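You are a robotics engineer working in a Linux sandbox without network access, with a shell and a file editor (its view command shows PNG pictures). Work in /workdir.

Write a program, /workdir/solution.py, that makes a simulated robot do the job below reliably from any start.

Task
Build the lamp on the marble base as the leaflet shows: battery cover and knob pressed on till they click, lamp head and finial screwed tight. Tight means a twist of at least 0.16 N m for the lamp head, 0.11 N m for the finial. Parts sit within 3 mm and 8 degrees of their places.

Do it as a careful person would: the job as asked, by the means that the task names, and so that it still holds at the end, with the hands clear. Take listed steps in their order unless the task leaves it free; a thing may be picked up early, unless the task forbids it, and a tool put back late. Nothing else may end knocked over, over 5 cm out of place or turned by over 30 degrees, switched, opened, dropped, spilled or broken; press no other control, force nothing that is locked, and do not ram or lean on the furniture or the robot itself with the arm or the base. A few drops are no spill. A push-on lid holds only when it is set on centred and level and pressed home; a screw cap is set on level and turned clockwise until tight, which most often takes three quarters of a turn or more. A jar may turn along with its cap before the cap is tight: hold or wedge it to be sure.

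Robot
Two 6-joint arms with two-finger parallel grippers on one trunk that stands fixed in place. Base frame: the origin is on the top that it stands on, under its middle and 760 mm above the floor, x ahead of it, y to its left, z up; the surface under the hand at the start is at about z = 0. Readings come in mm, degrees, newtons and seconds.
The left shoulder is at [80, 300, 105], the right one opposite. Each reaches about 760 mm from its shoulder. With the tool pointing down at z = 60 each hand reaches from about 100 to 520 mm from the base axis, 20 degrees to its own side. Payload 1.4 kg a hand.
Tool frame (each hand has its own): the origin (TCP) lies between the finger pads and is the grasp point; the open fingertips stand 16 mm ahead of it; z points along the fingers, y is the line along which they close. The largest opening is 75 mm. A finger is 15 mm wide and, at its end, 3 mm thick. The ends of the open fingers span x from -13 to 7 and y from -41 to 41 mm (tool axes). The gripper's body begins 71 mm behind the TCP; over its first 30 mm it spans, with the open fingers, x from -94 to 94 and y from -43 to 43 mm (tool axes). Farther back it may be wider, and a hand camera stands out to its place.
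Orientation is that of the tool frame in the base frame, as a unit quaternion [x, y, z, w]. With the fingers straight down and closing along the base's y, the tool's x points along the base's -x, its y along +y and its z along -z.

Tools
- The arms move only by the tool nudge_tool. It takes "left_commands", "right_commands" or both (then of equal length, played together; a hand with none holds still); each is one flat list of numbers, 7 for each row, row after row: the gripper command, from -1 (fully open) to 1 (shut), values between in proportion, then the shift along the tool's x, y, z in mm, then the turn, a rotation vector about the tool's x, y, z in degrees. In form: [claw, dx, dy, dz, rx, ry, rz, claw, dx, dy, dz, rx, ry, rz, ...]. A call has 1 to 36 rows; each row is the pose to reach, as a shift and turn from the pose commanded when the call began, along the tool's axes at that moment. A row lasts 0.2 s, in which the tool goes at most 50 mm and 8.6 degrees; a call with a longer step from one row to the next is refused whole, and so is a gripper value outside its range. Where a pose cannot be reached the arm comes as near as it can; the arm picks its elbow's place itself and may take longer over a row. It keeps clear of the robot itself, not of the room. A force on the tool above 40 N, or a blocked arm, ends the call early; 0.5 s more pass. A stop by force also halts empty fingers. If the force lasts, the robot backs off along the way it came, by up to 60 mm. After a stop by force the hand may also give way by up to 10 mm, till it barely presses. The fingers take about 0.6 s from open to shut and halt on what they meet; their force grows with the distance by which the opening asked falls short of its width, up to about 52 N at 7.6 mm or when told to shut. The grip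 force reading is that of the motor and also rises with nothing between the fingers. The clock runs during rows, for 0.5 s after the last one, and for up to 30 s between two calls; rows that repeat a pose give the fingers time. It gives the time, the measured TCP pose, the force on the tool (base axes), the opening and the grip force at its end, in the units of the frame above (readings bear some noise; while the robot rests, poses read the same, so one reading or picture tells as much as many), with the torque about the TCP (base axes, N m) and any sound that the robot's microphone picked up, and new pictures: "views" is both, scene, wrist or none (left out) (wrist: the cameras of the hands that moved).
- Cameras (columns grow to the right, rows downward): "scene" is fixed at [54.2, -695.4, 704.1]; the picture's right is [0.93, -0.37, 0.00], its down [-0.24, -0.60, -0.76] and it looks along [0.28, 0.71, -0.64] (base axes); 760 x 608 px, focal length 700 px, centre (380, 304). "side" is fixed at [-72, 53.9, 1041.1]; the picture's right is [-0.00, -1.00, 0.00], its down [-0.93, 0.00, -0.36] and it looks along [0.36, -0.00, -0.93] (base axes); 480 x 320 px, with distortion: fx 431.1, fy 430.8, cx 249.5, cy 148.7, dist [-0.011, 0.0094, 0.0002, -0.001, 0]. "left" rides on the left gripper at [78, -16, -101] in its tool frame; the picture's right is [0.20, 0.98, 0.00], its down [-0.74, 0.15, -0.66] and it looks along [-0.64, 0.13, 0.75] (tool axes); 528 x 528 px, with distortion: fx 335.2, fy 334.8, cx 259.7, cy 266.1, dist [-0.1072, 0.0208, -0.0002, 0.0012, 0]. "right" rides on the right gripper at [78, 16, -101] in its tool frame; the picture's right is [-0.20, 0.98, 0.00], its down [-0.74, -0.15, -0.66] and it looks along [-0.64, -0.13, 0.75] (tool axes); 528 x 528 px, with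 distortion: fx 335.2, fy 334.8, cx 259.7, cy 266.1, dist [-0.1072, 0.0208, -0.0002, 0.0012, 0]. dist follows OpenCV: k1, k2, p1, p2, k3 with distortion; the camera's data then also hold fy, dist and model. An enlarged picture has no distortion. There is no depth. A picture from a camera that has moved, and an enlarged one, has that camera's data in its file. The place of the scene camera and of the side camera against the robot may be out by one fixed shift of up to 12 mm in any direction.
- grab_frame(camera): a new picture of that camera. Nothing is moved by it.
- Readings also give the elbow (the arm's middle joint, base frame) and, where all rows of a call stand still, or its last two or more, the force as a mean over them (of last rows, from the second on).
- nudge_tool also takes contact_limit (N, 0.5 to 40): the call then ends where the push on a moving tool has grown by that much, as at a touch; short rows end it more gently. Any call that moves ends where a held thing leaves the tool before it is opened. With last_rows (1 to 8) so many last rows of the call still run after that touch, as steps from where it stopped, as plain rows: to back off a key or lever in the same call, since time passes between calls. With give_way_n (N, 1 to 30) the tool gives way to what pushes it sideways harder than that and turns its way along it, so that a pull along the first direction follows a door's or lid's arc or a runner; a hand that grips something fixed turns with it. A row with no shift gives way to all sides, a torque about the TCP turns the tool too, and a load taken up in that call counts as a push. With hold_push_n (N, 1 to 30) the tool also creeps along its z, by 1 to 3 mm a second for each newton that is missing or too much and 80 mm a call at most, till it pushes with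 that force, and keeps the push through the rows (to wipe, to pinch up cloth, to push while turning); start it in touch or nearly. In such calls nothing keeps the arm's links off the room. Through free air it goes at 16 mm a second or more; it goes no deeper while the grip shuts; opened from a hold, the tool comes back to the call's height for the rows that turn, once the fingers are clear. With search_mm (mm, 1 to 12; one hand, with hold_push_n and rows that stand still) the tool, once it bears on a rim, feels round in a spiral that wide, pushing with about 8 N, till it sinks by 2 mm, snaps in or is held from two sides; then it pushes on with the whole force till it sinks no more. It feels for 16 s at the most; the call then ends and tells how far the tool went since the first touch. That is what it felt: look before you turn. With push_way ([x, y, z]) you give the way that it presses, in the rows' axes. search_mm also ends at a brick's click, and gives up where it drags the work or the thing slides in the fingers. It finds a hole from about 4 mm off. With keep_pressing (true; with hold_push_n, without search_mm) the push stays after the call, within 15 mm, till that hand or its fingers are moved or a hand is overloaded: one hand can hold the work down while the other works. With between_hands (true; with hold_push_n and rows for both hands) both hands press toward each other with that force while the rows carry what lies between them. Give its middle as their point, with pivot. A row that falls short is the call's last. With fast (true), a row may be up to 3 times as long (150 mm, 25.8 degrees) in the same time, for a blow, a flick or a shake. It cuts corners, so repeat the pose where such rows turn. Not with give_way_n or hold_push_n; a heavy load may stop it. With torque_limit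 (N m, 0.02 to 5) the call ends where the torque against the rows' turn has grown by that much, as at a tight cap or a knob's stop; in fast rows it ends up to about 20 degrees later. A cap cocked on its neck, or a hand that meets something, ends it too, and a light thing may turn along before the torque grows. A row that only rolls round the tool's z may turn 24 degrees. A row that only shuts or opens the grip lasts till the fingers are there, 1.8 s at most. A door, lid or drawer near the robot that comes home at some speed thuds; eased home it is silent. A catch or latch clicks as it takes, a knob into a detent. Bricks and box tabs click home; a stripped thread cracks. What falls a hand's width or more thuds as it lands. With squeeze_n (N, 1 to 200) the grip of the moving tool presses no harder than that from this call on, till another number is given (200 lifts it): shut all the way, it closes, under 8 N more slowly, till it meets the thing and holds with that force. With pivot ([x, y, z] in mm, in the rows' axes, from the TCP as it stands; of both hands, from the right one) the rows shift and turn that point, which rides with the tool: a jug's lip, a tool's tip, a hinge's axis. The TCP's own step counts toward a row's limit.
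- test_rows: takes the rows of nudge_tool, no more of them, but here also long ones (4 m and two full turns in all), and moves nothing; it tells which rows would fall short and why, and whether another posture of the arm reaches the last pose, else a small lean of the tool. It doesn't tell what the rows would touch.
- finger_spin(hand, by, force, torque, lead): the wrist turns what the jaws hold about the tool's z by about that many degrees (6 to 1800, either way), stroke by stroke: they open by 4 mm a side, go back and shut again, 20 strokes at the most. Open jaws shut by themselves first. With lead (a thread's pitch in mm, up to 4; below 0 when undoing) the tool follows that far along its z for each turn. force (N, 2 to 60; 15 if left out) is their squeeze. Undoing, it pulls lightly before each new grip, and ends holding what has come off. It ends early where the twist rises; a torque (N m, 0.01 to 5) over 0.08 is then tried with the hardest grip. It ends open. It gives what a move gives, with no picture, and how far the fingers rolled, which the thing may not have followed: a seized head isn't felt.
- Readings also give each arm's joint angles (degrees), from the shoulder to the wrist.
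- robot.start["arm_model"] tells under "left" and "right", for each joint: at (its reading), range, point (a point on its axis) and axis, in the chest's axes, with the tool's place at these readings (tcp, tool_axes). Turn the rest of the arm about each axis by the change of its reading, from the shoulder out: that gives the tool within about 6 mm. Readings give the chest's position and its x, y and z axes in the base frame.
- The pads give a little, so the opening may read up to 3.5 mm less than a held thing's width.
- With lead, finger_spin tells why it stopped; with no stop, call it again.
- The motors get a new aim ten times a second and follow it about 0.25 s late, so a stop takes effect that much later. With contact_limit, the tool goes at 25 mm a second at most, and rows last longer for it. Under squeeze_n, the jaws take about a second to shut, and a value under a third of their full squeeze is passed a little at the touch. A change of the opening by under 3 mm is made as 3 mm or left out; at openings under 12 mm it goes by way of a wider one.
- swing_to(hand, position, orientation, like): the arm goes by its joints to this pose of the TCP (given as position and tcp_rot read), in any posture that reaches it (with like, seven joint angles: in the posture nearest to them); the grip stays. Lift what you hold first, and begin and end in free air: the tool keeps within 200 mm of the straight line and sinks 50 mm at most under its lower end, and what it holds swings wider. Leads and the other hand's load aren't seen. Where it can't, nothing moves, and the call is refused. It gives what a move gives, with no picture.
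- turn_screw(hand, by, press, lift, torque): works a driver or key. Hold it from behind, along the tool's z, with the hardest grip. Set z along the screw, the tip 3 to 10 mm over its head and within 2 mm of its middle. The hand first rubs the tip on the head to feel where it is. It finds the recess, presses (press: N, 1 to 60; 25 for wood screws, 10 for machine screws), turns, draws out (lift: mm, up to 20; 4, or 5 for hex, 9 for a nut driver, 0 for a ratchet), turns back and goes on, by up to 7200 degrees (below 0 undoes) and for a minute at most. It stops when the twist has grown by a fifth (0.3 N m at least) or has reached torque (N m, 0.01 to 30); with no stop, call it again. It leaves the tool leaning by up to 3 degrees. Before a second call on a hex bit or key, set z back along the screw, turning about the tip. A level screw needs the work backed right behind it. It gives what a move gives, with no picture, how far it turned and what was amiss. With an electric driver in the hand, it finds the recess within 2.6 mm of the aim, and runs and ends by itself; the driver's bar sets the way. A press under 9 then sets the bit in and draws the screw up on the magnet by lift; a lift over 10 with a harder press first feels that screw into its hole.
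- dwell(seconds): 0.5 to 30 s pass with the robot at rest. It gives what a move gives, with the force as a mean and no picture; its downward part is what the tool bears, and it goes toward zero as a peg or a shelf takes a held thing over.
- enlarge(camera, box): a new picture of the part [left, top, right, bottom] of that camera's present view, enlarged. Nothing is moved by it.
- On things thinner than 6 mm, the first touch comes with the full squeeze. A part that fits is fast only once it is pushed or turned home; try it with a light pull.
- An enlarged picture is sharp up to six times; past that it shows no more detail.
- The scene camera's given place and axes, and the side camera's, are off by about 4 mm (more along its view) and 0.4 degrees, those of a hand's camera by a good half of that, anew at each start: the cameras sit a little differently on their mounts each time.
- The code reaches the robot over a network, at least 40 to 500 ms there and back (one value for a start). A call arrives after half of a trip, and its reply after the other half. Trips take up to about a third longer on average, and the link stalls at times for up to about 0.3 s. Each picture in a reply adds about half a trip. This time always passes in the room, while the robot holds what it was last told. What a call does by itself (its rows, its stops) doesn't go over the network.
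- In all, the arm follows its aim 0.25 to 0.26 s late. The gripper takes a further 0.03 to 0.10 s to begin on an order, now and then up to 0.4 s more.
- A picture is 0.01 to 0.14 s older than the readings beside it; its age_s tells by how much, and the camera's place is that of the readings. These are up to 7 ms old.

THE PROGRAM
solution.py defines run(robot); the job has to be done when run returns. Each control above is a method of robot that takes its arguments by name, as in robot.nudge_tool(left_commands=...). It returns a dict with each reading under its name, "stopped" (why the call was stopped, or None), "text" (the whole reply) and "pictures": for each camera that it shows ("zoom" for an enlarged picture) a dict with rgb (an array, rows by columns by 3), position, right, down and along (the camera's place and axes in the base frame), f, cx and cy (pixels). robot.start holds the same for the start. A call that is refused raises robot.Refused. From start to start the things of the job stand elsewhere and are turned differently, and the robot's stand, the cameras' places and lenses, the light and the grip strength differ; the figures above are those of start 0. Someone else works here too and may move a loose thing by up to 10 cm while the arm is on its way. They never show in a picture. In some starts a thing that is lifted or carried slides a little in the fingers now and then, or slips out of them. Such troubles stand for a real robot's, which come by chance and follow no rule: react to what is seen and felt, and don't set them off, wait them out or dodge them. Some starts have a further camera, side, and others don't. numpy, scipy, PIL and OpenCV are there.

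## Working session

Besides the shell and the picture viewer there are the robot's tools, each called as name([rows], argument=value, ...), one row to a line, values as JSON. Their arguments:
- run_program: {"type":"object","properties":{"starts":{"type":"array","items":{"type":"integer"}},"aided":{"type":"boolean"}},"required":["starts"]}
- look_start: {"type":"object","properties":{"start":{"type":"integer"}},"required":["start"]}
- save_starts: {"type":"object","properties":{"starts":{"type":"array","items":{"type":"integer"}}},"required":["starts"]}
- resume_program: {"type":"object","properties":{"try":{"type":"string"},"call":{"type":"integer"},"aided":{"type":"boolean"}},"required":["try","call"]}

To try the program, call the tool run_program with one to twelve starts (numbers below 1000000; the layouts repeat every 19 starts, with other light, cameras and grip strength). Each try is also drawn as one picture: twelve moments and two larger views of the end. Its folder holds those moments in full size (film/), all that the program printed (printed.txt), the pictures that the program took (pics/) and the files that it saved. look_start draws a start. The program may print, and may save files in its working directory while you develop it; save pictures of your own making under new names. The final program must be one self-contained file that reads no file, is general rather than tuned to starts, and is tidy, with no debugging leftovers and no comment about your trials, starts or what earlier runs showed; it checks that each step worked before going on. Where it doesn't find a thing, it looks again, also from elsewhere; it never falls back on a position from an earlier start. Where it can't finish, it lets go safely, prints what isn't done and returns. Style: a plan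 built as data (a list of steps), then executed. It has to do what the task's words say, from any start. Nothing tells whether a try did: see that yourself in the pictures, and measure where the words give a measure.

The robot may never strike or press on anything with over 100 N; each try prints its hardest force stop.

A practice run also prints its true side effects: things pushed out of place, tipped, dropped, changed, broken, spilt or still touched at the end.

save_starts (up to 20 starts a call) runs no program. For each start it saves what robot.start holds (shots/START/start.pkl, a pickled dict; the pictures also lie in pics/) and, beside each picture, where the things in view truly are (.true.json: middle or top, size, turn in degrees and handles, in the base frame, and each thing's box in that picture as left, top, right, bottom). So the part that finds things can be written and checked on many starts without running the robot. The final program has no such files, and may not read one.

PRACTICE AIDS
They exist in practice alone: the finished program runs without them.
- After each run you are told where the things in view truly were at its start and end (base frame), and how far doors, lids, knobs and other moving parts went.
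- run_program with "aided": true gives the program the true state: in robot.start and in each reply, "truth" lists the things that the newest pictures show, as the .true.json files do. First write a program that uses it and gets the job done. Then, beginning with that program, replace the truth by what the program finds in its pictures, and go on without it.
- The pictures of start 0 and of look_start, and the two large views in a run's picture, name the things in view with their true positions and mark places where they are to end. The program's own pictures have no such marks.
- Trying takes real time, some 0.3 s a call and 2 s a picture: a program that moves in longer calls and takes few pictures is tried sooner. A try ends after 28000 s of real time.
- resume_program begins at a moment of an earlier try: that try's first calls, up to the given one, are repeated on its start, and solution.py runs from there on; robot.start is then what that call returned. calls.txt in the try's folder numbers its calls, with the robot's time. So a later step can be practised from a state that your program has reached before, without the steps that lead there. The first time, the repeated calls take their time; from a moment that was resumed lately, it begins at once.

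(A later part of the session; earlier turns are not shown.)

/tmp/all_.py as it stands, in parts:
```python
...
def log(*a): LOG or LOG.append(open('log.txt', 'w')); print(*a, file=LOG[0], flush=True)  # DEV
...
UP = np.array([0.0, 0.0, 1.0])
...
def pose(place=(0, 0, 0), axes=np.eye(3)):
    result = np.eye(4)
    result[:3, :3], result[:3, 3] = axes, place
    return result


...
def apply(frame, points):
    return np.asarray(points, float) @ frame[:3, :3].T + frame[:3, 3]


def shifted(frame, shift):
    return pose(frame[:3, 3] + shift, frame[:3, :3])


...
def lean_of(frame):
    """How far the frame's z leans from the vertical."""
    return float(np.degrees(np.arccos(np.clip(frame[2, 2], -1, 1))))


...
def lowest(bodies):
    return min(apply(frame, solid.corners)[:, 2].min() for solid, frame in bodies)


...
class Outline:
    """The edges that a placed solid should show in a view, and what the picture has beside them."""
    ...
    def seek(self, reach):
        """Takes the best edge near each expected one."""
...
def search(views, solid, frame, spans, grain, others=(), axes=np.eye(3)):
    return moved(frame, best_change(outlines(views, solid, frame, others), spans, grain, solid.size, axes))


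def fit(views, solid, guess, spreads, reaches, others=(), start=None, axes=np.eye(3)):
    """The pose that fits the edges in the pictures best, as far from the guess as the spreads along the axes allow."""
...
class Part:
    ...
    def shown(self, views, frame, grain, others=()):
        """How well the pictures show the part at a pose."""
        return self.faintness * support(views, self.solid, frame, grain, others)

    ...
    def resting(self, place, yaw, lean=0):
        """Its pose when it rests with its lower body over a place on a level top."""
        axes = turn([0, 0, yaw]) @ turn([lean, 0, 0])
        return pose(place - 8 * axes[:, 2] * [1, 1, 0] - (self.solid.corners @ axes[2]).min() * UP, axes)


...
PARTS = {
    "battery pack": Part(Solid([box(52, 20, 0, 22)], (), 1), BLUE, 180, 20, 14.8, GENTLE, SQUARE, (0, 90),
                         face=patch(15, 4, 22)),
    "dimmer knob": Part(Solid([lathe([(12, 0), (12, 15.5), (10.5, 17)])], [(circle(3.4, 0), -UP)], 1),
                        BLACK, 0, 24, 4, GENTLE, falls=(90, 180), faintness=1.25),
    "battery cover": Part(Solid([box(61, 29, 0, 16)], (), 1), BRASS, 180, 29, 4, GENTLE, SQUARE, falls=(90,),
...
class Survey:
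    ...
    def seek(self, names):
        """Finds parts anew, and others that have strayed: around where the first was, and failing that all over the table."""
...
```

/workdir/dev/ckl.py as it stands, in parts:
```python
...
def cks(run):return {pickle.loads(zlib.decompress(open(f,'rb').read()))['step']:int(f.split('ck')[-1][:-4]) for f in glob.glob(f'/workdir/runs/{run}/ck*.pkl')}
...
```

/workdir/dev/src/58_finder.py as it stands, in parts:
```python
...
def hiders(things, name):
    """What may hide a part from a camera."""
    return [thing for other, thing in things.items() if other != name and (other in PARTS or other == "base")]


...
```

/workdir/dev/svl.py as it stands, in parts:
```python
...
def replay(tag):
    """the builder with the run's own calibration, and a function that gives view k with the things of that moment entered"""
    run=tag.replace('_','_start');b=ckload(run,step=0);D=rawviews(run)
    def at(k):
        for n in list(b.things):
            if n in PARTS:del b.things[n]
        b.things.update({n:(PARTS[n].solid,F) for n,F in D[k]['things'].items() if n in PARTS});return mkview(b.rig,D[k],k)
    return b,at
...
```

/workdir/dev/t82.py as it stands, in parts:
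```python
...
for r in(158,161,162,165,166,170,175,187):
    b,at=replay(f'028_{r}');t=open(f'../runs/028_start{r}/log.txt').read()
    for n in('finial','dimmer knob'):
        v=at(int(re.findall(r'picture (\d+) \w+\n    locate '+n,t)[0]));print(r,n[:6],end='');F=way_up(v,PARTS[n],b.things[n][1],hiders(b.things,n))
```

```bash
cd /workdir/dev; cat src/55_rig.py; cat src/30_view.py; cat svl.py; cat ckl.py; cat res.py; cat build.py; nproc; free -g
```

```text
# ---------------------------------------------------------------- both arms among the things

SIDES = {"left": 1, "right": -1}
ELBOW_ROOM = 40.0
# The gaps that a way keeps, the best first: in full, and as they grow for each mm from an end that has less.
BERTHS = [(22, 0.1), (14, 0.03), (6, 0.0)]
RAISINGS = [(0, 10, -10), (10, 0, -10), (12, 10, -10), (25, 0, -10), (25, 10, 0), (40, -10, 0), (40, 10, 0), (10, 25, 0)]


class Rig:
    """The arms and their cameras, and what is known to stand around them."""

    def __init__(self, robot):
        self.robot = robot
        self.arms = {side: Arm(robot, side) for side in SIDES}
        self.lenses = {side: self.view(arm, robot.start["pictures"][side]) for side, arm in self.arms.items()}
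        self.random = np.random.default_rng(0)
        self.things = {"mast": (MAST, np.eye(4))}
        for side, arm in self.arms.items():
            self.things[f"{side} foot"] = ARM_FOOT, pose([*arm.chain.points[0, :2], 0])
            arm.partner = self.arms["left" if side == "right" else "right"]

    def view(self, arm, picture):
        keep(arm, picture, self)  # DEV
        return View(picture, arm.state(), [each.state() for each in self.arms.values()])

    def foresee(self, arm, q):
        """The view that an arm's camera would have at these joint angles, without a picture of its own."""
        view = copy.copy(self.lenses[arm.side])
        view.state = ArmState(arm.chain, q, arm.slack, arm.opening)
        view.states = [view.state, arm.partner.state()]
        view.place()
        return view

    def look(self, arm):
        return self.view(arm, self.robot.grab_frame(camera=arm.side)["pictures"][arm.side])

    def look_closely(self, arm, point, width):
        """An enlarged view that is so many mm wide around a point."""
        lens = self.foresee(arm, arm.q)
        plane = (lens.project(point) - lens.centre) / lens.focal
        middle = lens.centre + lens.focal * plane / (1 + 0.1 * min(plane @ plane, 1))
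        limit = lens.rgb.shape[0]
        half = np.clip(width / 2 * lens.focal[0] / np.linalg.norm(point - lens.eye), limit / 12, limit / 2)
        corner = np.clip(middle - half, 0, limit - 2 * half)
        reply = self.robot.enlarge(camera=arm.side, box=[int(value) for value in (*corner, *(corner + 2 * half))])
        return self.view(arm, reply["pictures"]["zoom"])

    def gap(self, arm, q, enough=30.0, without=()):
        """How near the hand, with its load, comes to anything in this posture; the other arm counts as wider than it is."""
        links, other = arm.links(q), arm.partner
        things = [thing for name, thing in self.things.items() if name not in without]
        least = clearance(links[:-1], things, min(enough, lowest(links)))
        return clearance(links, other.links(other.q), least + ELBOW_ROOM) - ELBOW_ROOM

    def comfort(self, arm, tool, opening, without=()):
        """How well an empty hand can work at a pose close to things, or minus infinity if it cannot."""
        q = arm.chain.solve(tool)
        if q is None or arm.chain.room(q) < 0.5:
            return -np.inf
        palm, *fingers = hand_bodies(tool, opening)
        things = [thing for name, thing in self.things.items() if name not in without]
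        body = [palm, (CAMERA, tool), (WRIST, arm.chain.wrist(q))]
        body_gap = clearance(body, things, min(20, lowest(body)))
        if body_gap < 4:
            return -np.inf
        finger_gap = clearance(fingers, [(TRAY_RIM if solid is TRAY else solid, frame) for solid, frame in things], 8)
        if min(finger_gap, lowest(fingers)) < 0.8:
            return -np.inf
        across = max(0, -SIDES[arm.side] * heading_of(tool[:3, 3] - arm.chain.points[0]) - 25)
        strain = 10 / (1 + min(arm.chain.room(q), 15)) + abs(q[4] - 90) / 30 + (max(0, 50 - q[2]) / 10) ** 2
        return -10 / finger_gap - 40 / body_gap - across / 15 - strain

    def posture(self, arm, tool, gap=25.0):
        """The joint angles for a pose that is well clear of everything, or None."""
        q = arm.chain.solve(tool)
        return q if q is not None and arm.chain.room(q) > 2 and self.gap(arm, q, gap) >= gap else None

    def vantage(self, arm, point, merit, count=30, rolls=(0, 0), stay=True):
        """The posture, of the present one and some that look at a point, whose view has the most merit."""
        on_tool, bearing = self.lenses[arm.side].on_tool, heading_of(point - arm.chain.points[0])

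        def drawn():
            askew, tilt, distance, up, aside = self.random.uniform([-75, 10, 220, 8, -12], [75, 70, 330, 26, 12])
            axes = hand_axes(bearing + askew, tilt) @ turn([0, 0, self.random.uniform(*rolls)])
            return self.posture(arm, pose(point - axes @ (on_tool[:3, 3] + distance * turn([aside, -up, 0])[:, 2]), axes))

        found = list(itertools.islice((q for q in (drawn() for _ in range(50 * count)) if q is not None), count))
        if stay and self.gap(arm, arm.q) >= 18:
            found.append(arm.q)
        if not found:
            raise Trouble(f"the {arm.side} hand finds no place to look from")
        return max(found, key=lambda q: merit(self.foresee(arm, q)) * (1.3 if q is arm.q else 1))

    def lifted(self, arm, q):
        """Some postures in which the hand is higher than in this one."""
        postures = [arm.chain.solve(shifted(arm.chain.true_pose(q), height * UP), q) for height in (45, 90)]
        postures += [q - [0, back, up, tip, 0, 0] for back, up, tip in RAISINGS]
        return [np.clip(each, *(arm.chain.limits + [3, -3]).T) for each in postures if each is not None and arm.chain.room(each) > -3]

    def route(self, arm, goal, berths=BERTHS):
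        """The shortest of some plain ways to a posture that keeps clear of everything, as postures, or None."""
        def length(first, second):
            return np.linalg.norm((nodes[first] - nodes[second]) * JOINT_LEVERS)

        @functools.cache
        def gap(*q):
            return self.gap(arm, np.array(q), berths[0][0])

        @functools.cache
        def free(first, second, margin, growth):
            count = int(length(first, second) / 18) + 2
            for k in sorted(range(1, count + 1), key=lambda k: abs(k - count / 2)):
                q = nodes[first] + (nodes[second] - nodes[first]) * k / count
                if gap(*q) < min(margin, *(gap(*end) - 1.5 + growth * np.linalg.norm((q - end) * JOINT_LEVERS) for end in nodes[:2])):
                    return False
            return True

        if clearance(arm.links(goal), arm.partner.links(arm.partner.q)) < 15:
            return None
        raised = self.lifted(arm, arm.q)
        nodes = [arm.q, goal, arm.rest, *raised, *self.lifted(arm, goal)]
        paths = [[node for node in (0, first, middle, last, 1) if node is not None] for middle in (None, 2)
                 for first in (None, *range(3, 3 + len(raised))) for last in (None, *range(3 + len(raised), len(nodes)))]
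        paths.sort(key=lambda path: sum(map(length, path, path[1:])) + 20 * len(path))
        for berth, path in itertools.product(berths, paths):
            if all(free(*leg, *berth) for leg in itertools.pairwise(path)):
                if berth != BERTHS[0]: log('    narrow route', berth, path)  # DEV
                return [nodes[node] for node in path[1:]]
        return None

    def go(self, arm, goal):
        """Moves an arm to a posture, clear of everything."""
        if np.abs(goal - arm.q).max() > 1.2:
            if (postures := self.route(arm, goal)) is None:
                raise Trouble(f"the {arm.side} arm finds no free way")
            arm.follow(postures, 28.0 if arm.load else 40.0)

    def rest(self):
        """Sends both arms to rest, first the one that reaches farther across."""
        for arm in sorted(self.arms.values(), key=lambda arm: -arm.q[0]):
            self.go(arm, arm.rest)

    def reach(self, arm, tool, *later):
        """Moves a hand to a pose, after the other arm has made room for that and for the later poses."""
        other, goals = arm.partner, [arm.chain.solve(each) for each in (tool, *later)]
        if goals[0] is None:
            raise Trouble(f"the {arm.side} arm does not reach {tool[:3, 3].round()}")
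        links = [link for q in goals if q is not None for link in arm.links(q)]
        for retreat in [other.rest - [aside, 0, 0, 0, 0, 0] for aside in (0, 35, 70)]:
            if clearance(links, other.links(other.q), 100) > ELBOW_ROOM + 20 and self.route(arm, goals[0], BERTHS[:2]):
                break
            self.go(other, retreat)
        self.go(arm, goals[0])


# ---------------------------------------------------------------- pictures

TONES = np.array([[0.2, 0.7, 0.4], [0.2, 0.0, -0.8], [0.2, -0.7, 0.4]], np.float32)


class View:
    """A hand camera's picture without distortion, with the state of the arms when it was taken."""

    def __init__(self, picture, state, states):
        self.state, self.states = state, states
        self.focal = np.array([picture["f"], picture.get("fy", picture["f"])], float)
        self.centre = np.array([picture["cx"], picture["cy"]]) - 0.5
        self.rgb = np.ascontiguousarray(picture["rgb"])
        if picture.get("dist") is not None:
            lens = np.array([[self.focal[0], 0, self.centre[0]], [0, self.focal[1], self.centre[1]], [0, 0, 1]])
            maps = cv2.initUndistortRectifyMap(lens, np.array(picture["dist"]), None, lens,
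                                               self.rgb.shape[1::-1], cv2.CV_32FC1)
            self.rgb = cv2.remap(self.rgb, *maps, cv2.INTER_CUBIC, borderMode=cv2.BORDER_REPLICATE)
        axes = Rotation.from_matrix(np.c_[picture["right"], picture["down"], picture["along"]]).as_matrix()
        self.on_tool = inverse(state.chain.read_pose(state.q)) @ pose(picture["position"], axes)
        self.number = len(KEPT) - 1  # DEV
        self.place()

    def place(self):
        """Sets the camera's pose from the arm's present calibration."""
        self.pose = self.state.tool() @ self.state.chain.mount @ self.on_tool

    @property
    def eye(self):
        return self.pose[:3, 3]

    def project(self, points):
        local = (points - self.eye) @ self.pose[:3, :3]
        return self.centre + self.focal * local[..., :2] / np.maximum(local[..., 2:], 1.0)

    def rays(self, pixels):
        plane = (pixels - self.centre) / self.focal
        return unit(np.concatenate([plane, np.ones_like(plane[..., :1])], axis=-1)) @ self.pose[:3, :3].T

    def inside(self, pixels, border=3):
        return ((pixels > border) & (pixels < np.array(self.rgb.shape[1::-1]) - 1 - border)).all(-1)

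    def sees(self, points, others=(), margin=1.0, own=None):
        """Whether each point is in the picture and not behind a hand or one of the placed solids."""
        seen = self.inside(self.project(points)) & ((points - self.eye) @ self.pose[:3, 2] > 20)
        for solid, frame in [body for state in self.states for body in state.bodies()] + list(others):
            if solid is not own:
                back = inverse(frame)
                seen[seen] = ~solid.hides(apply(back, points[seen]), apply(back, self.eye), margin)
        return seen

    def merits(self, points, others=()):
        """From 0 to 1, how well the view shows each of these points on the table: near, from above and not hidden."""
        rays = self.eye - points
        distance = np.linalg.norm(rays, axis=1)
        steep = np.clip(rays[:, 2] / distance / 0.85, 0, 1) ** 3
        return self.sees(points, others, 6) * steep * np.minimum(280 / distance, 1) ** 2

    def slopes(self, pixels, blur):
        """The gradients of the three tones at a table of pixel positions, scaled so that a step reads its height."""
        blur = 0.8 * 1.4 ** max(0, round(np.log(blur / 0.8) / np.log(1.4)))
        size, border = np.array(self.rgb.shape[1::-1]), 4 * blur + 3
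        left, top = np.clip(pixels.min((0, 1)) - border, 0, size - 2).astype(int)
        right, bottom = np.clip(pixels.max((0, 1)) + border, 2, size).astype(int)
        smooth = cv2.GaussianBlur(tones(self.rgb[top:bottom, left:right]), (0, 0), blur)
        return [sample(cv2.Sobel(smooth, -1, *order, ksize=1, scale=1.25 * np.hypot(blur, 0.8)), pixels - [left, top])
                for order in ((1, 0), (0, 1))]


def tones(rgb):
    """Brightness, red against blue and purple against green, as logarithms."""
    return np.log(rgb.astype(np.float32) + 25) @ TONES


def sample(image, pixels):
    """The image's values at a table of pixel positions."""
    return cv2.remap(image, pixels.astype(np.float32), None, cv2.INTER_LINEAR, borderMode=cv2.BORDER_REPLICATE)
"""replay of surveys: s=survey('026_163') gives a Survey with views, cached feature rows and the run's own result"""
from ckl import *
import sys
ALL=[d.split('/')[-1].replace('_start','_') for d in sorted(glob.glob('/workdir/runs/02[036]_*')+glob.glob('/workdir/runs/0[3-9]?_start1??')+glob.glob('/workdir/runs/02[89]_start1??')) if glob.glob(d+'/ck*.pkl')]
def rawviews(run,upto=10**9):
    D=[]
    with open(f'/workdir/runs/{run}/views.pkl','rb') as f:
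        while len(D)<upto:
            try:D.append(pickle.load(f))
            except EOFError:break
    return D
def mkview(rig,d,k=0):
    st={h:ArmState(a.chain,*d['states'][h]) for h,a in rig.arms.items()}
    v=View({**d['picture'],'rgb':cv2.imdecode(d['picture']['rgb'],1)},st[d['side']],list(st.values()));v.number=k;v.side=d['side'];v.d=d;return v
def survey(tag):
    run=tag.replace('_','_start');b=ckload(run,step=0);s=b.survey;s.b=b;s.old=dict(s.rig.things),s.errors.copy()
    D=rawviews(run,37);s.all=s.views=[mkview(s.rig,d,k) for k,d in enumerate(D) if k>1 and not any(n in PARTS for n in d['things'])]
    p=f'/workdir/dev/sv/{tag}.rows'
    if not os.path.exists(p):pickle.dump({12:track_features(s.all[:12]),len(s.all):track_features(s.all)},open(p,'wb'))
    s.rows=pickle.load(open(p,'rb'));return s
def recal(s):
    import ckl
    tf=ckl.track_features;ckl.track_features=lambda v:s.rows[len(v)]
    T=s.rig.things
    for n in list(T):
        if n in PARTS or 'tray' in n or 'base' in n:del T[n]
    s.errors=np.zeros_like(s.errors);s.views=s.all[:12]
    rows,pts=s.match_features();s.find_base(pts);s.level(rows,[4,2.5]);s.find_trays();s.fence()
    s.views=s.all;rows=s.match_features()[0];ckl.track_features=tf
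    return rows
def grade(s,guess):
    T=s.rig.things;f=Finder(T,s.views);S=[];Z=[]
    for n in ('battery pack','battery cover','column foot','amber block','green block','red bead','dimmer knob','first ring','lampshade'):
        F=guess[n][1];sol=PARTS[n].solid;vs=f.best_views(apply(F,sol.middle),10)
        F=search(vs,sol,F,[8,8,3,0,0,0],1.5);F=fit(vs,sol,F,[3,3,3,.1,.1,3],[2,1.5,1]);S.append(support(vs,sol,F,1.));Z.append(lowest([(sol,F)])-floor_under(T,F[None,:3,3])[0,2])
    return f'sup {np.mean(S):.2f} z {np.mean(Z):+.1f}~{np.std(Z):.1f} base {support(s.views,BASE,T["base"][1],1.):.2f}'
def cal(tag):
    s=survey(tag);err,T=pickle.load(open(f'/workdir/dev/sv/{tag}.cal','rb'));s.errors=err;set_errors(s.chains,s.views,err);th=s.rig.things
    for n in list(th):
        if n in PARTS:del th[n]
        else:th[n]=th[n][0],T[n]
    k=int(tag[-3:])%19;L=pickle.load(open(f'/workdir/dev/cal/found{k}.pkl','rb'));L.setdefault('lampshade',dict(pickle.load(open('/workdir/dev/cal/parts.pkl','rb'))[k])['lampshade'])
    M=T['base']@inverse(L['base']);s.true={n:M@L[n] for n in PARTS};return s
def right(s,part,F):
    return any(PARTS[n] is part and np.linalg.norm((apply(F,part.solid.middle)-apply(G,part.solid.middle))[:2])<6 for n,G in s.true.items())
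def replay(tag):
    """the builder with the run's own calibration, and a function that gives view k with the things of that moment entered"""
    run=tag.replace('_','_start');b=ckload(run,step=0);D=rawviews(run)
    def at(k):
        for n in list(b.things):
            if n in PARTS:del b.things[n]
        b.things.update({n:(PARTS[n].solid,F) for n,F in D[k]['things'].items() if n in PARTS});return mkview(b.rig,D[k],k)
    return b,at
def drawn(v,items,S=330):
    im=v.rgb[...,::-1].copy()
    for so,F in items:
        P=apply(F,so.outline(apply(inverse(F),v.eye))[0])
        for u in v.project(P[v.sees(P)]):cv2.circle(im,tuple((u*16).astype(int)),20,(0,255,0),-1,cv2.LINE_AA,4)
    return cv2.resize(im,(S,S),interpolation=cv2.INTER_AREA)
# offline rig from a checkpoint: from ckl import *; b=ckload('020_start118',531)
import glob,pickle,zlib,types,os
os.environ['OMP_NUM_THREADS']='1'
_src=''.join(open(f).read() for f in sorted(glob.glob('/workdir/dev/src/*.py')))+open('/workdir/dev/harness.py').read()
open('/tmp/all_.py','w').write(_src)
exec(compile(_src,'/tmp/all_.py','exec'))
def log(*a):
    if VERB:print(*a)
VERB=[]
def keep(*a):KEPT.append(1)
def show(*a,**k):pass
def cks(run):return {pickle.loads(zlib.decompress(open(f,'rb').read()))['step']:int(f.split('ck')[-1][:-4]) for f in glob.glob(f'/workdir/runs/{run}/ck*.pkl')}
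def ckload(run,n=None,step=None):
    global CK
    n=n or cks(run)[step]
    CK=pickle.loads(zlib.decompress(open(f'/workdir/runs/{run}/ck{n}.pkl','rb').read()))
    d=os.getcwd();os.chdir('/tmp');b,ck=restore(types.SimpleNamespace(Refused=Exception));os.chdir(d);return b
def run(robot):
    b, ck = restore(robot)
    try:
        for k in range(ck['step'], LAST + 1):
            if k > ck['step']: snapshot(b, k)
            log('STEP', PLAN[k].name); b.do(PLAN[k])
        b.rig.rest()
    except Exception: log(traceback.format_exc()); print(traceback.format_exc()[-200:])
LAST = 14
import glob,sys,re,base64,zlib,pickle
"""python3 dev/build.py [final | exp.py [checkpoint.pkl]]; without a checkpoint the 19 stored surveys are embedded"""
src=''.join(open(f).read() for f in sorted(glob.glob('/workdir/dev/src/*.py')))
arg=sys.argv[1] if len(sys.argv)>1 else ''
if arg=='final':
    src=''.join(l for l in src.splitlines(True) if not l.rstrip().endswith('# DEV'))
elif arg=='full':
    src+='\n\n'+open('/workdir/dev/harness.py').read()
elif arg:
    src+='\n\n'+open('/workdir/dev/harness.py').read()+open('/workdir/dev/'+arg).read()
    if len(sys.argv)>2:raw=open(sys.argv[2],'rb').read();c=pickle.loads(zlib.decompress(raw));print('calls',c['calls'],'step',c['step'])
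    else:
        L=[];ld=lambda f:pickle.load(open(f,'rb'))
        for k in range(19):
            st=ld('/workdir/runs/'+('009' if k in(0,2,13) else '010' if k<10 else '011')+f'_start{k}/start.pkl');T=ld(f'/workdir/dev/cal/found{k}.pkl')
            T.setdefault('lampshade',dict(ld('/workdir/dev/cal/parts.pkl')[k])['lampshade'])
            L.append(dict(key=st['left_position']+st['right_position'],errors=ld(f'/workdir/dev/cal/{k}.pkl')[0],things=T,step=0,layout=k))
        raw=zlib.compress(pickle.dumps(L))
    src+='\nCK = pickle.loads(zlib.decompress(base64.b64decode(%r)))\n'%base64.b64encode(raw).decode()
compile(src,'solution.py','exec');open('/workdir/solution.py','w').write(src);print(len(src.splitlines()),'lines')
2
               total        used        free      shared  buff/cache   available
Mem:               3           0           2           0           1           3
Swap:              0           0           0
```

```bash
cd /workdir/dev; cat mm.py; for r in 158 161 162; do grep -B1 -m1 'locate dimmer knob' ../runs/028_start$r/log.txt; done; grep -h 'TROUBLE' ../runs/02[0368]_start*/log.txt | cut -c1-70 | sed 's/\[.*//' | sort | uniq -c | sort -rn
```

```text
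# mm.py RUN n n RUN n ... : pictures of several runs
import sys,pickle,cv2,numpy as np,os
L=[];S=int(os.environ.get('S',330))
for a in sys.argv[1:]:
    if '_' in a:
        run='/workdir/runs/'+a.replace('_','_start');f=open(run+'/views.pkl','rb');D=[]
        while True:
            try:D.append(pickle.load(f)['picture']['rgb'])
            except EOFError:break
        tag=a;continue
    k=int(a);p=f'{run}/v{k:03d}.jpg';im=cv2.imread(p) if os.path.exists(p) else cv2.imdecode(D[k],1)[...,::-1]
    im=cv2.resize(im,(S,S),interpolation=cv2.INTER_AREA);cv2.putText(im,f'{tag} {k}',(5,20),0,.5,(0,255,255),1);L.append(im)
c=min(len(L),3 if len(L) in(5,6,9) else 4);L+=[np.zeros_like(L[0])]*(-len(L)%c)
cv2.imwrite('/tmp/m.png',np.vstack([np.hstack(L[i:i+c]) for i in range(0,len(L),c)]))
  picture 51 left
    locate dimmer knob [-0.24  0.21  0.96] [-0. -0. -0.] support 0.53 0.08
  picture 51 left
    locate dimmer knob [ 0.26  1.04 -0.97] [ 0. -0.  0.] support 0.58 0.09
  picture 53 left
    locate dimmer knob [ 0.   -1.1   0.62] [-0. -0.  0.] support 0.53 0.09
      9 TROUBLE the battery cover is not where it was 
      6 TROUBLE the second ring is not where it was 
      6 TROUBLE the left arm does not reach 
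      6 TROUBLE the left arm did not arrive 
      5 TROUBLE the left hand cannot back off 
      5 TROUBLE the diffuser tube is not where it was 
      4 TROUBLE the right arm stopped in row 7 (right hand): the held thing le
      4 TROUBLE the lamp head is not where it was 
      4 TROUBLE the clear block is not in sight 
      4 TROUBLE no longer in its place: base 
      4 TROUBLE no grip takes the third ring to its seat 
      3 TROUBLE the right arm was stopped: stopped in row 6 (right hand): the 
      3 TROUBLE the right arm stopped in row 8 (right hand): the held thing le
      3 TROUBLE the right arm stopped in row 6 (right hand): the held thing le
      3 TROUBLE the clear block is not where it was 
      3 TROUBLE no grip takes the battery pack to its seat 
      2 TROUBLE the third ring is not where it was 
      2 TROUBLE the right arm does not reach 
      2 TROUBLE the left arm stopped in row 8 (left hand): the held thing left
      2 TROUBLE the lampshade is not where it was 
      2 TROUBLE the finial does not go on 
      2 TROUBLE the fingers missed the column foot 
      2 TROUBLE the diffuser tube is not in the fingers as it should be 
      2 TROUBLE the column foot is not where it was 
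      2 TROUBLE the battery pack is not where it was 
      2 TROUBLE the battery pack does not go home 
      2 TROUBLE the battery cover does not go on 
      2 TROUBLE a thing is not in the picture 
      1 TROUBLE the third ring is not on the lamp 
      1 TROUBLE the right arm stopped in row 4 (right hand): the held thing le
      1 TROUBLE the red bead is not where it was 
      1 TROUBLE the left arm was stopped: it did not follow 
      1 TROUBLE the left arm stopped in row 9 (left hand): the held thing left
      1 TROUBLE the left arm stopped in row 4 (left hand): the held thing left
      1 TROUBLE the left arm stopped in row 19 (left hand): the held thing lef
      1 TROUBLE the left arm stopped in row 16 (left hand): the held thing lef
      1 TROUBLE the lampshade is 3.0 mm off its seat 
      1 TROUBLE the green block is not in the fingers as it should be 
      1 TROUBLE the first ring is not in the fingers as it should be 
      1 TROUBLE the fingers missed the first ring 
      1 TROUBLE the fingers missed the battery pack 
      1 TROUBLE the fingers missed the battery cover 
      1 TROUBLE the dimmer knob is 5.8 mm off its seat 
      1 TROUBLE the dimmer knob is 4.6 mm off its seat 
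      1 TROUBLE the diffuser tube does not go on 
      1 TROUBLE the column foot is not in the fingers as it should be 
      1 TROUBLE the clear block is not in the fingers as it should be 
      1 TROUBLE the battery pack is 3.3 mm off its seat 
      1 TROUBLE the battery cover is not in sight 
      1 TROUBLE the battery cover does not go home 
      1 TROUBLE the amber block is not where it was 
      1 TROUBLE the amber block is not in the fingers as it should be 
      1 TROUBLE the amber block does not go on 
      1 TROUBLE no grip takes the diffuser tube to its seat 
      1 TROUBLE no grip takes the clear block to its seat 
      1 TROUBLE no grip takes the battery cover to its seat 
```

```bash
cd /workdir/dev; cat > t83.py <<'E'
from svl import *
L=[]
for r,k in((158,51),(161,51),(162,53),(176,244)):
    b,at=replay(f'028_{r}');v=at(k);L.append(cv2.resize(v.rgb[...,::-1],(330,330),interpolation=cv2.INTER_AREA))
cv2.imwrite('/tmp/m.png',np.hstack(L))
E
python3 t83.py
```

```text
(no output)
```

View /tmp/m.png

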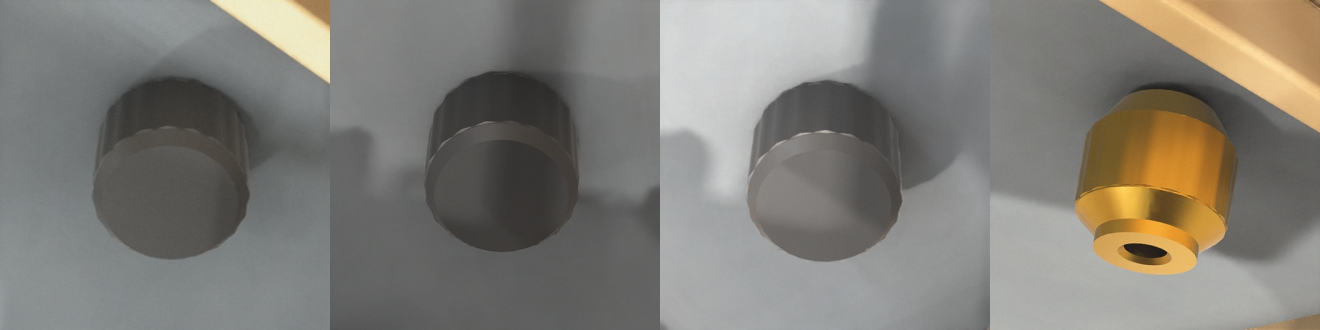

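```bash
cd /workdir/dev; cat > t84.py <<'E'
from svl import *
import re
def hole(view,part,frame,others):
    e=Outline(view,part.solid,frame,others,lambda p:np.linalg.norm(p,axis=1)<4.5)
    return e.seek(2).strength.sum()/e.lengths.sum() if len(e)>5 else -1
def go(v,n,b):
    part=PARTS[n];solid=part.solid;frame=b.things[n][1];others=hiders(b.things,n);middle=apply(frame,solid.middle)
    frames=[frame]
    for lean in part.leans+part.falls:
        for yaw in range(0,360,30 if lean%180 else 360):
            rest=part.resting(lowest([(solid,frame)])*UP,yaw,lean);frames.append(shifted(rest,(middle-apply(rest,solid.middle))*[1,1,0]))
    R=[]
    for each in frames:
        st=search([v],solid,each,[5,5,0,0,0,0],.7,others,v.pose[:3,:3]);F=fit([v],solid,each,[2,2,1.5,4,4,5],[1.5,1,.6],others,st)
        R.append((round(float(part.shown([v],F,.4,others)),2),round(lean_of(F)),round(float(hole(v,part,F,others)),2)))
    R.sort(reverse=True);seen=set();out=[]
    for r in R:
        c=round(r[1]/40)
        if c not in seen:seen.add(c);out.append(r)
    print(n[:6],out)
b,at=replay('028_176')
for k in(244,271):go(at(k),'finial',b)
for r in(158,161,162,165,166,167,170,173,175,176,182,187):
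    b,at=replay(f'028_{r}');t=open(f'../runs/028_start{r}/log.txt').read()
    for n in('finial','dimmer knob'):
        v=at(int(re.findall(r'picture (\d+) \w+\n    locate '+n,t)[0]));print(r,end=' ');go(v,n,b)
E
python3 t84.py
```

```text
finial [(0.62, 179, 0.78), (0.57, 0, -1.0), (0.32, 123, -1.0), (0.29, 52, 0.36), (0.24, 90, -1.0)]
finial [(0.55, 160, 0.71), (0.45, 21, -1.0), (0.38, 126, -1.0), (0.31, 89, 0.44), (0.27, 2, -1.0)]
158 finial [(0.52, 1, -1.0), (0.43, 179, 0.35), (0.39, 89, 0.92), (0.32, 124, -1.0), (0.27, 55, 0.32)]
158 dimmer [(0.57, 178, 0.02), (0.53, 0, -1.0), (0.31, 92, 0.39)]
161 finial [(0.62, 1, -1.0), (0.49, 180, 0.39), (0.37, 91, 0.82), (0.32, 122, -1.0), (0.27, 57, -1.0)]
161 dimmer [(0.61, 178, 0.04), (0.58, 2, -1.0), (0.36, 93, 0.24)]
162 finial [(0.55, 1, -1.0), (0.45, 179, 0.35), (0.32, 89, 0.8), (0.26, 55, -1.0), (0.2, 123, -1.0)]
162 dimmer [(0.63, 178, 0.03), (0.57, 3, -1.0), (0.34, 93, 0.27)]
165 finial [(0.57, 1, -1.0), (0.36, 90, 0.85), (0.34, 178, 0.32), (0.29, 123, -1.0), (0.24, 57, -1.0)]
165 dimmer [(0.52, 178, 0.01), (0.5, 0, -1.0), (0.28, 92, 0.19)]
166 finial [(0.49, 0, -1.0), (0.4, 180, 0.45), (0.3, 90, 0.63), (0.25, 124, -1.0), (0.25, 54, -1.0)]
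166 dimmer [(0.53, 1, -1.0), (0.5, 177, 0.02), (0.28, 93, 0.31)]
167 finial [(0.54, 1, -1.0), (0.46, 179, 0.38), (0.33, 89, 0.69), (0.25, 127, 0.17), (0.21, 54, 0.34)]
167 dimmer [(0.64, 177, 0.06), (0.64, 1, -1.0), (0.4, 93, -1.0)]
170 finial [(0.48, 1, -1.0), (0.37, 179, 0.35), (0.32, 90, 0.74), (0.31, 122, -1.0), (0.24, 56, -1.0)]
170 dimmer [(0.57, 178, 0.02), (0.53, 1, -1.0), (0.38, 92, 0.27)]
173 finial [(0.62, 0, -1.0), (0.55, 179, 0.46), (0.34, 90, 0.85), (0.3, 124, -1.0), (0.28, 55, 0.33)]
173 dimmer [(0.56, 177, 0.01), (0.53, 1, -1.0), (0.32, 93, 0.27)]
175 finial [(0.56, 1, -1.0), (0.37, 179, 0.31), (0.32, 91, -1.0), (0.28, 122, -1.0), (0.21, 55, 0.61)]
175 dimmer [(0.57, 2, -1.0), (0.54, 177, 0.01), (0.3, 92, -1.0)]
176 finial [(0.51, 1, -1.0), (0.42, 179, 0.2), (0.33, 90, 0.77), (0.23, 128, 0.19), (0.21, 57, 0.33)]
176 dimmer [(0.67, 0, -1.0), (0.59, 179, 0.01), (0.42, 93, -1.0)]
182 finial [(0.59, 1, -1.0), (0.52, 180, 0.45), (0.28, 90, 0.43), (0.27, 56, 0.33), (0.26, 123, -1.0)]
182 dimmer [(0.7, 178, 0.08), (0.65, 1, -1.0), (0.35, 92, 0.34)]
187 finial [(0.57, 1, -1.0), (0.48, 179, 0.32), (0.39, 89, 0.92), (0.32, 124, -1.0), (0.27, 55, 0.33)]
187 dimmer [(0.63, 178, 0.01), (0.58, 2, -1.0), (0.33, 88, -1.0)]
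```

```bash
cd /workdir/dev; cat src/45_arm.py; cat src/00_head.py; cat ed.py
```

```text
# ---------------------------------------------------------------- moving an arm

WIDEST, MOST_ROWS = 75.0, 36
STIFFNESS = np.radians([80.0, 80.0, 80.0, 10.0, 10.0, 10.0])
FRICTION = np.array([0.43, 0.2, 1.0, 0.62, 0.68, 0.8])
FRICTION_BY_LOAD = np.array([0.0, 0.26, 0.0, 0.47, 0.6, 0.0])
DROOP = np.array([0.0, 0.08, 0.17, 0.0, 0.0, 0.0])
TAP_SCATTER = np.array([0.07, 0.13, 0.09, 0.08, 0.07, 0.07])
PULSE_YIELD = 0.55
JOINT_LEVERS = np.array([8.0, 8.0, 7.0, 6.0, 6.0, 5.0])
SLOWNESS = np.array([0.0, 0.0, 0.0, 0.5, 0.5, 0.5])     # in rows: how much later than the others a joint follows
EACH = np.arange(6)


class Arm:
    """One arm, led by its joints: each is commanded ahead of its goal by what its friction holds back."""

    def __init__(self, robot, side):
        self.robot, self.side = robot, side
        self.chain = Chain(robot.start["arm_model"][side], pose(robot.start["chest position"]))
        self.q = self.chain.at.copy()
        self.slack = np.zeros(6)
        self.opening = self.asked_opening = WIDEST
        self.command = self.chain.read_pose(self.q)
        self.lag, self.breakaway = np.array([DROOP, -DROOP]), np.zeros((2, 6))
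        self.rest = np.array([10.0, -35.0, 100.0, 65.0, 90.0, 0.0])
        self.load, self.weight = None, 0.0
        self.reply, self.sounds = robot.start, ""
        self.partner = None

    def state(self):
        return ArmState(self.chain, self.q, self.slack, self.opening)

    def tool(self):
        return self.chain.true_pose(self.q, self.slack)

    def bodies(self, tool=None, opening=None):
        """The hand with its camera and its load, where it is or at another pose."""
        tool = self.tool() if tool is None else tool
        carried = [(self.load[0], tool @ self.load[1])] if self.load else []
        return hand_bodies(tool, self.opening if opening is None else opening) + [(CAMERA, tool)] + carried

    def links(self, q):
        """The hand, the wrist and the forearm in a posture."""
        return self.bodies(self.chain.true_pose(q)) + [(WRIST, self.chain.wrist(q)), (FOREARM, self.chain.forearm(q))]

    def drag(self, q, ways):
        """How far each joint, moving in these ways, stays behind its command."""
        return FRICTION + FRICTION_BY_LOAD * np.abs(self.chain.loads(q)) + self.lag[(ways > 0).astype(int), EACH]

    def take(self, reply):
        q = np.array(reply[f"{self.side}_joint angles"], float)[JOINTS]
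        slope, rounding = self.chain.jacobian(q)[:3], reply[f"{self.side}_position"] - self.chain.read_pose(q)[:3, 3]
        q += np.linalg.solve(slope.T @ slope + 8 * np.eye(6), slope.T @ rounding)
        self.slack = np.clip(self.slack + (q - self.q) / np.maximum(self.chain.backlash, 0.01), -1, 1)
        self.q, self.opening, self.reply = q, reply[f"{self.side}_opening"], reply
        self.sounds += str(reply.get("heard", ""))

    def play(self, rows, **options):
        """Plays the rows; a refusal or an early stop is trouble."""
        try:
            self.take(self.robot.nudge_tool(**{f"{self.side}_commands": np.ravel(rows).tolist()}, **options))
        except self.robot.Refused as refusal:
            raise Trouble(f"a move of the {self.side} arm was refused: {refusal}") from refusal
        if self.reply["stopped"]:
            self.halt(self.reply["stopped"].split(";")[0])

    def halt(self, reason):
        """Ends a move. A stop resets the commands of both arms, so both are given new ones."""
        log('   HALT', self.side, self.reply['time_s'], self.tool()[:3, 3], 'F', self.reply[self.side + '_wrist_force'], self.opening, reason)  # DEV
        for arm in (self, self.partner):
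            arm.swing(arm.q)
        raise Stopped(f"the {self.side} arm {reason}")

    def send(self, commands, **options):
        """Plays joint commands."""
        poses = [self.command]
        for q in commands:
            q = np.clip(q + self.pushing(q, self.weight * UP), *(self.chain.limits + [0.3, -0.3]).T)
            last, target = poses[-1], self.chain.read_pose(q)
            step = inverse(last) @ target
            count = int(max(np.linalg.norm(step[:3, 3]) / 49, np.linalg.norm(turn_of(step)) / 8.4)) + 1
            poses += [between(last, target, (k + 1) / count) for k in range(count)]
        for first in range(1, len(poses), MOST_ROWS):
            targets = poses[first:first + MOST_ROWS]
            rows = [[1 - 2 * self.asked_opening / WIDEST, *row[:3, 3], *turn_of(row)] for row in inverse(self.command) @ targets]
            self.play(rows, **options)
            self.command = targets[-1]
            log('   send', self.side, len(rows), self.reply['time_s'], self.tool()[:3, 3], 'lag', commands[-1] - self.q, 'F', self.reply[self.side + '_wrist_force'], self.opening, self.reply['stopped'] or '', [(k, v) for k, v in self.reply.items() if not k.startswith(('left', 'right', 'chest', 'stopped', 'text', 'time_s', 'pictures', 'truth'))] or '')  # DEV
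            if np.abs(turn_of(self.command @ inverse(self.chain.read_pose(self.q)))).max() > 25:
                self.halt("did not follow")

    def swing(self, q):
        """Goes to a posture by an absolute order, after which the commanded pose is known exactly."""
        self.command = self.chain.read_pose(q)
        with contextlib.suppress(self.robot.Refused):
            self.take(self.robot.swing_to(
                hand=self.side, position=self.command[:3, 3].tolist(), like=np.insert(q, 2, 0).tolist(),
                orientation=Rotation.from_matrix(self.command[:3, :3]).as_quat().tolist()))
            log('   swing', self.reply['time_s'], self.q - q)  # DEV

    def course(self, postures, pace):
        """Joint angles row by row along the postures, at most about pace mm apart, eased at both ends."""
        postures = np.array([self.q, *postures])
        along = np.r_[0, np.cumsum(np.linalg.norm(np.diff(postures, axis=0) * JOINT_LEVERS, axis=1) + 1e-6)]
        count = int(along[-1] / pace) + 3
        speeds = np.minimum(np.minimum(np.arange(count) + 0.7, np.arange(count)[::-1] + 0.4), 2.5)
        marks = np.cumsum(speeds) / speeds.sum() * along[-1]
        return np.array([np.interp(marks, along, column) for column in postures.T]).T

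    def leads(self, course):
        """For each row of a course, the way that each joint is moving: -1, 0 or 1."""
        ways, heading, anchor = np.zeros_like(course), np.zeros(6), self.q.copy()
        for joint in EACH:
            begun = 0
            for row, angle in enumerate(course[:, joint]):
                if (angle - anchor[joint]) * heading[joint] >= 0 and heading[joint]:
                    anchor[joint], begun = angle, row + 1
                elif abs(angle - anchor[joint]) > 0.3:
                    heading[joint], anchor[joint] = np.sign(angle - anchor[joint]), angle
                    ways[begun:row, joint], begun = heading[joint], row + 1
                ways[row, joint] = heading[joint]
        return ways

    def follow(self, postures, pace=40.0, push=0.0, free=True, **options):
        """Moves through the postures, pushing down with so many N; in free air it learns from where it comes to rest."""
        course, before = self.course(postures, pace), self.q
        ways, ahead = self.leads(course), course + SLOWNESS * np.diff(course, axis=0, append=course[-1:])
        commands = [q + way * self.drag(q, way) + self.pushing(q, -push * UP) for q, way in zip(ahead, ways)]
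        self.send([*commands, commands[-1]], **options)
        if free and np.abs(course[-1] - self.q).max() > 3.5:
            self.halt("did not arrive")
        if free:
            sure = (ways[-1] * (course[-1] - course[max(-6, -len(course))]) > 0.6) & (np.abs(self.q - before) > 1)
            short = (course[-1] - self.q) * sure
            if self.load:
                sag = self.pushing(self.q, UP) * sure
                self.weight = np.clip(self.weight + sag @ short / (sag @ sag + 0.7), 0, 3)
            else:
                self.learn(self.lag, ways[-1], 0.5 * np.clip(ways[-1] * short, -0.3, 0.3))
        log('     follow short', ways[-1] * (course[-1] - self.q), 'ways', ways[-1], 'weight', round(self.weight, 2))  # DEV

    @staticmethod
    def learn(table, ways, change):
        index = (ways > 0).astype(int), EACH
        table[index] = np.clip(table[index] + change * np.abs(ways), -0.5, 1.0)

    def line(self, target, start=None, q=None):
        """The postures along a straight line of the tool, or None."""
        start, q = (self.tool(), self.q) if start is None else (start, q)
        step = inverse(start) @ target
        count = int(max(np.linalg.norm(step[:3, 3]) / 15, np.linalg.norm(turn_of(step)) / 5)) + 1
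        postures = []
        for k in range(count):
            q = self.chain.solve(between(start, target, (k + 1) / count), q)
            if q is None:
                return None
            postures.append(q)
        return postures

    def glide(self, target, pace=25.0, **options):
        """Moves the tool along a straight line."""
        postures = self.line(target)
        if postures is None:
            raise Trouble(f"the {self.side} arm does not reach {target[:3, 3].round()}")
        self.follow(postures, pace, **options)

    def circle(self, start, pivot, angle, **options):
        """Moves the tool from a pose round the vertical through a point."""
        postures = [self.q]
        for part in np.linspace(0, angle, int(abs(angle) / 5) + 2)[1:]:
            postures.append(self.chain.solve(turned(start, part * UP, pivot), postures[-1]))
            if postures[-1] is None:
                postures.pop()
                break
        self.follow(postures, 50, **options)

    def settle(self, target, point, within, tries=8):
        """Taps the joints, in steps finer than their friction allows otherwise, till the tool has the pose.

        The tolerances are those of a point in the tool frame: sideways, in height, in lean and in heading.
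        It gives the miss that is left, as a multiple of them."""
        within = np.array(within)[[0, 0, 1, 2, 2, 3]]
        for count in range(tries + 1):
            tool = self.tool()
            miss = np.r_[apply(target, point) - apply(tool, point), turn_of(target @ inverse(tool))] / within
            log('     settle miss', miss * within)  # DEV
            if np.abs(miss).max() < 1 + 0.06 * count or count == tries:
                break
            self.tap(fewest_steps(self.chain.jacobian(self.q, apply(tool, point)) / within[:, None], miss))
        return np.abs(miss).max()

    def tap(self, wanted):
        """Moves each joint by about so much, with a short pulse past its friction."""
        ways, before = np.sign(wanted), self.q
        wanted = np.abs(wanted) + np.abs(ways) * self.chain.backlash * (1 - ways * self.slack)
        small, drag = wanted < 0.6, self.drag(before, ways)
        pulse = ways * (drag + np.where(small, self.breakaway[(ways > 0).astype(int), EACH] + wanted / PULSE_YIELD, wanted))
        rest = ways * np.where(small, wanted, drag + wanted)
        self.send([before + pulse, before + pulse, before + rest, before + rest])
        gone = ways * (self.q - before)
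        short = np.clip(0.6 * (wanted - gone) / PULSE_YIELD, -0.3, 0.3)
        self.learn(self.breakaway, ways, np.where(gone < 0.03, 0.12 + 0.5 * wanted, short) * small)
        self.learn(self.lag, ways, 0.4 * short * ~small)
        log('     tap', wanted * ways, 'gone', self.q - before)  # DEV

    def set_opening(self, opening, **options):
        """Works the fingers and leaves the arm as it is."""
        self.asked_opening = float(np.clip(opening, 0, WIDEST))
        row = [1 - 2 * self.asked_opening / WIDEST, 0, 0, 0, 0, 0, 0]
        self.play([row] * (2 if opening else 6), **options)
        log('   fingers', self.side, self.reply['time_s'], self.opening, self.reply[self.side + '_grip_force'], self.tool()[:3, 3], self.reply['stopped'] or '', self.reply.get('heard', ''))  # DEV

    def pushing(self, q, force, point=PAD):
        """The joint commands, beyond a posture, with which a point in the tool frame pushes with this force."""
        return self.chain.jacobian(q, apply(self.chain.read_pose(q), point))[:3].T @ force / np.radians(1000) / STIFFNESS


def fewest_steps(slope, miss):
    """Joint steps that take most of the miss away, with as few and as sure-footed joints as will do."""
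    scatter = TAP_SCATTER * np.linalg.norm(slope, axis=0)
    best, steps = np.inf, np.zeros(6)
    for count in range(1, 7):
        for joints in map(list, itertools.combinations(EACH, count)):
            part = slope[:, joints]
            step = np.linalg.solve(part.T @ part + np.diag((scatter[joints] * 3) ** 2), part.T @ miss)
            left = ((miss - part @ step) ** 2).sum() + (scatter[joints] ** 2 * (1 + 9 * step ** 2) + 0.02).sum()
            if left < best:
                best, steps = left, np.zeros(6)
                steps[joints] = step
    return steps
"""Builds the column lamp of the leaflet on its marble base.

Lengths are in mm and angles in degrees. A pose is a 4 x 4 matrix in the base frame.
"""
import contextlib
import copy
import functools
import itertools
from dataclasses import dataclass

import cv2
import numpy as np
from scipy.optimize import linear_sum_assignment
from scipy.spatial import ConvexHull
from scipy.spatial.transform import Rotation

import pickle, time, traceback  # DEV
np.set_printoptions(precision=2, suppress=True, linewidth=220)  # DEV
LOG, KEPT = [], []  # DEV
def log(*a): LOG or LOG.append(open('log.txt', 'w')); print(*a, file=LOG[0], flush=True)  # DEV
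def keep(arm, picture, rig): KEPT.append(1); open('views.pkl', 'ab').write(pickle.dumps(dict(side=arm.side, picture={**picture, 'rgb': cv2.imencode('.png', picture['rgb'])[1]}, states={s: (a.q, a.slack, a.opening) for s, a in rig.arms.items()}, truth=arm.reply.get('truth'), errors=getattr(rig, 'errors', None), things={n: f for n, (_, f) in getattr(rig, 'things', {}).items()}, held={s: a.load and a.load[1] for s, a in rig.arms.items()}))); log('  picture', len(KEPT) - 1, arm.side)  # DEV
UP = np.array([0.0, 0.0, 1.0])


class Trouble(Exception):
    """Something did not work; the step that it belongs to may be tried again."""


class Stopped(Trouble):
    """A move ended early."""


class Moved(Trouble):
    """Things are not where they were."""

    def __init__(self, *names):
        super().__init__(f"no longer in its place: {', '.join(names)}")
        self.names = list(names)


# ---------------------------------------------------------------- geometry

def turn(vector):
    """The rotation matrix of a rotation vector."""
    return cv2.Rodrigues(np.radians(np.asarray(vector, float)))[0]


def turn_of(matrix):
    """The rotation vector of a rotation matrix or a pose."""
    return Rotation.from_matrix(matrix[:3, :3]).as_rotvec(degrees=True)


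def pose(place=(0, 0, 0), axes=np.eye(3)):
    result = np.eye(4)
    result[:3, :3], result[:3, 3] = axes, place
    return result


def standing(place, yaw=0.0):
    return pose(place, turn([0, 0, yaw]))


def inverse(frame):
    return pose(-frame[:3, :3].T @ frame[:3, 3], frame[:3, :3].T)


def apply(frame, points):
    return np.asarray(points, float) @ frame[:3, :3].T + frame[:3, 3]


def shifted(frame, shift):
    return pose(frame[:3, 3] + shift, frame[:3, :3])


def turned(frame, vector, pivot):
    rotation = turn(vector)
    return pose(pivot + rotation @ (frame[:3, 3] - pivot), rotation @ frame[:3, :3])


def between(first, second, share):
    rotation = turn(share * turn_of(second @ inverse(first)))
    return pose(first[:3, 3] + share * (second - first)[:3, 3], rotation @ first[:3, :3])


def hand_axes(heading, tilt):
    """Tool axes with a level closing line and the fingers tilted from straight down toward the heading."""
    return turn([0, 0, heading]) @ turn([0, -tilt, 0]) @ np.diag([-1.0, 1.0, -1.0])


def way(heading):
    return np.array([np.cos(np.radians(heading)), np.sin(np.radians(heading)), 0.0])


def heading_of(vector):
    return float(np.degrees(np.arctan2(vector[1], vector[0])))


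def lean_of(frame):
    """How far the frame's z leans from the vertical."""
    return float(np.degrees(np.arccos(np.clip(frame[2, 2], -1, 1))))


def wrap(angle, period=360.0):
    return (angle + period / 2) % period - period / 2


def unit(vectors):
    return vectors / np.maximum(np.linalg.norm(vectors, axis=-1, keepdims=True), 1e-9)
def show(view, items):  # DEV
    im = view.rgb[..., ::-1].copy()  # DEV
    for (solid, frame), colour in zip(items, [(0, 255, 0)] + [(0, 0, 255)] * 20):  # DEV
        points = apply(frame, solid.outline(apply(inverse(frame), view.eye))[0])  # DEV
        for u in view.project(points[view.sees(points, items, own=solid)]): cv2.circle(im, tuple((u * 16).astype(int)), 12, colour, -1, cv2.LINE_AA, 4)  # DEV
    cv2.imwrite(f'v{view.number:03d}.jpg', im)  # DEV
def sub(p,*pairs):
    import glob
    p=glob.glob('/workdir/dev/src/'+p+'*')[0] if p[0].isdigit() else p
    s=open(p).read()
    for a,b in zip(pairs[::2],pairs[1::2]):
        if isinstance(a,tuple):
            i=s.index(a[0]);j=s.index(a[1],i) if a[1] else len(s);s=s[:i]+b+s[j:]
        else:
            assert s.count(a)==1,(p,a,s.count(a));s=s.replace(a,b)
    open(p,'w').write(s)
```

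```bash
cd /workdir/dev; grep -n 'TROUBLE\|STEP finial\|found finial\|  way ' ../runs/028_start176/log.txt | tail -14 | cut -c1-330; cat ../runs/028_start176/printed.txt | cut -c1-200; python3 -c "
from ckl import *
print(cks('028_start176'))"
```

```text
1954:  way -11.908713027644477 ('right', 50, np.float64(-7.0)) relay -inf
2085:  way -10.158298686785894 ('left', 62, np.float64(-4.4)) relay -inf
2222:STEP finial
2223:  way -25.369796531398574 ('right', 47, np.float64(-16.9)) relay -26.908248621597814
2264:TROUBLE the right arm stopped in row 7 (right hand): the held thing left the tool ['    self.halt(self.reply["stopped"].split(";")[0])', '  File "solution.py", line 741, in halt']
2290:  found finial [207.25 217.09   5.56] 0 0 0.74
2291:  way -16.927516293948717 ('left', 47, np.float64(-7.1)) relay -inf
2599:TROUBLE the finial does not go on ['    self.attempt(step)', '  File "solution.py", line 2153, in attempt']
2630:  found finial [203.32 219.25  10.29] -1 16 0.71
2631:  way -16.28380583658126 ('left', 47, np.float64(-6.5)) relay -inf
2942:TROUBLE the finial does not go on ['    self.attempt(step)', '  File "solution.py", line 2153, in attempt']
2946:TROUBLE the left arm does not reach [204. 216.  63.] ['    self.rig.reach(arm, shifted(tool, 0.8 * HOVER * UP), tool)', '  File "solution.py", line 1205, in reach']
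2950:TROUBLE the left arm does not reach [204. 216.  63.] ['    self.rig.reach(arm, shifted(tool, 0.8 * HOVER * UP), tool)', '  File "solution.py", line 1205, in reach']
2954:TROUBLE the left arm does not reach [204. 216.  63.] ['    self.rig.reach(arm, shifted(tool, 0.8 * HOVER * UP), tool)', '  File "solution.py", line 1205, in reach']
lamp head: the lamp head is not where it was
finial: the right arm stopped in row 7 (right hand): the held thing left the tool
finial: the finial does not go on
finial: the finial does not go on
finial: the left arm does not reach [204. 216.  63.]
finial: the left arm does not reach [204. 216.  63.]
finial: the left arm does not reach [204. 216.  63.]
Giving up: the finial could not be fitted. Not fitted: finial.
{10: 511, 11: 547, 3: 202, 13: 750, 0: 78, 6: 339, 9: 480, 1: 120, 4: 268, 14: 800, 2: 163, 12: 706, 7: 397, 8: 439, 5: 300}
```

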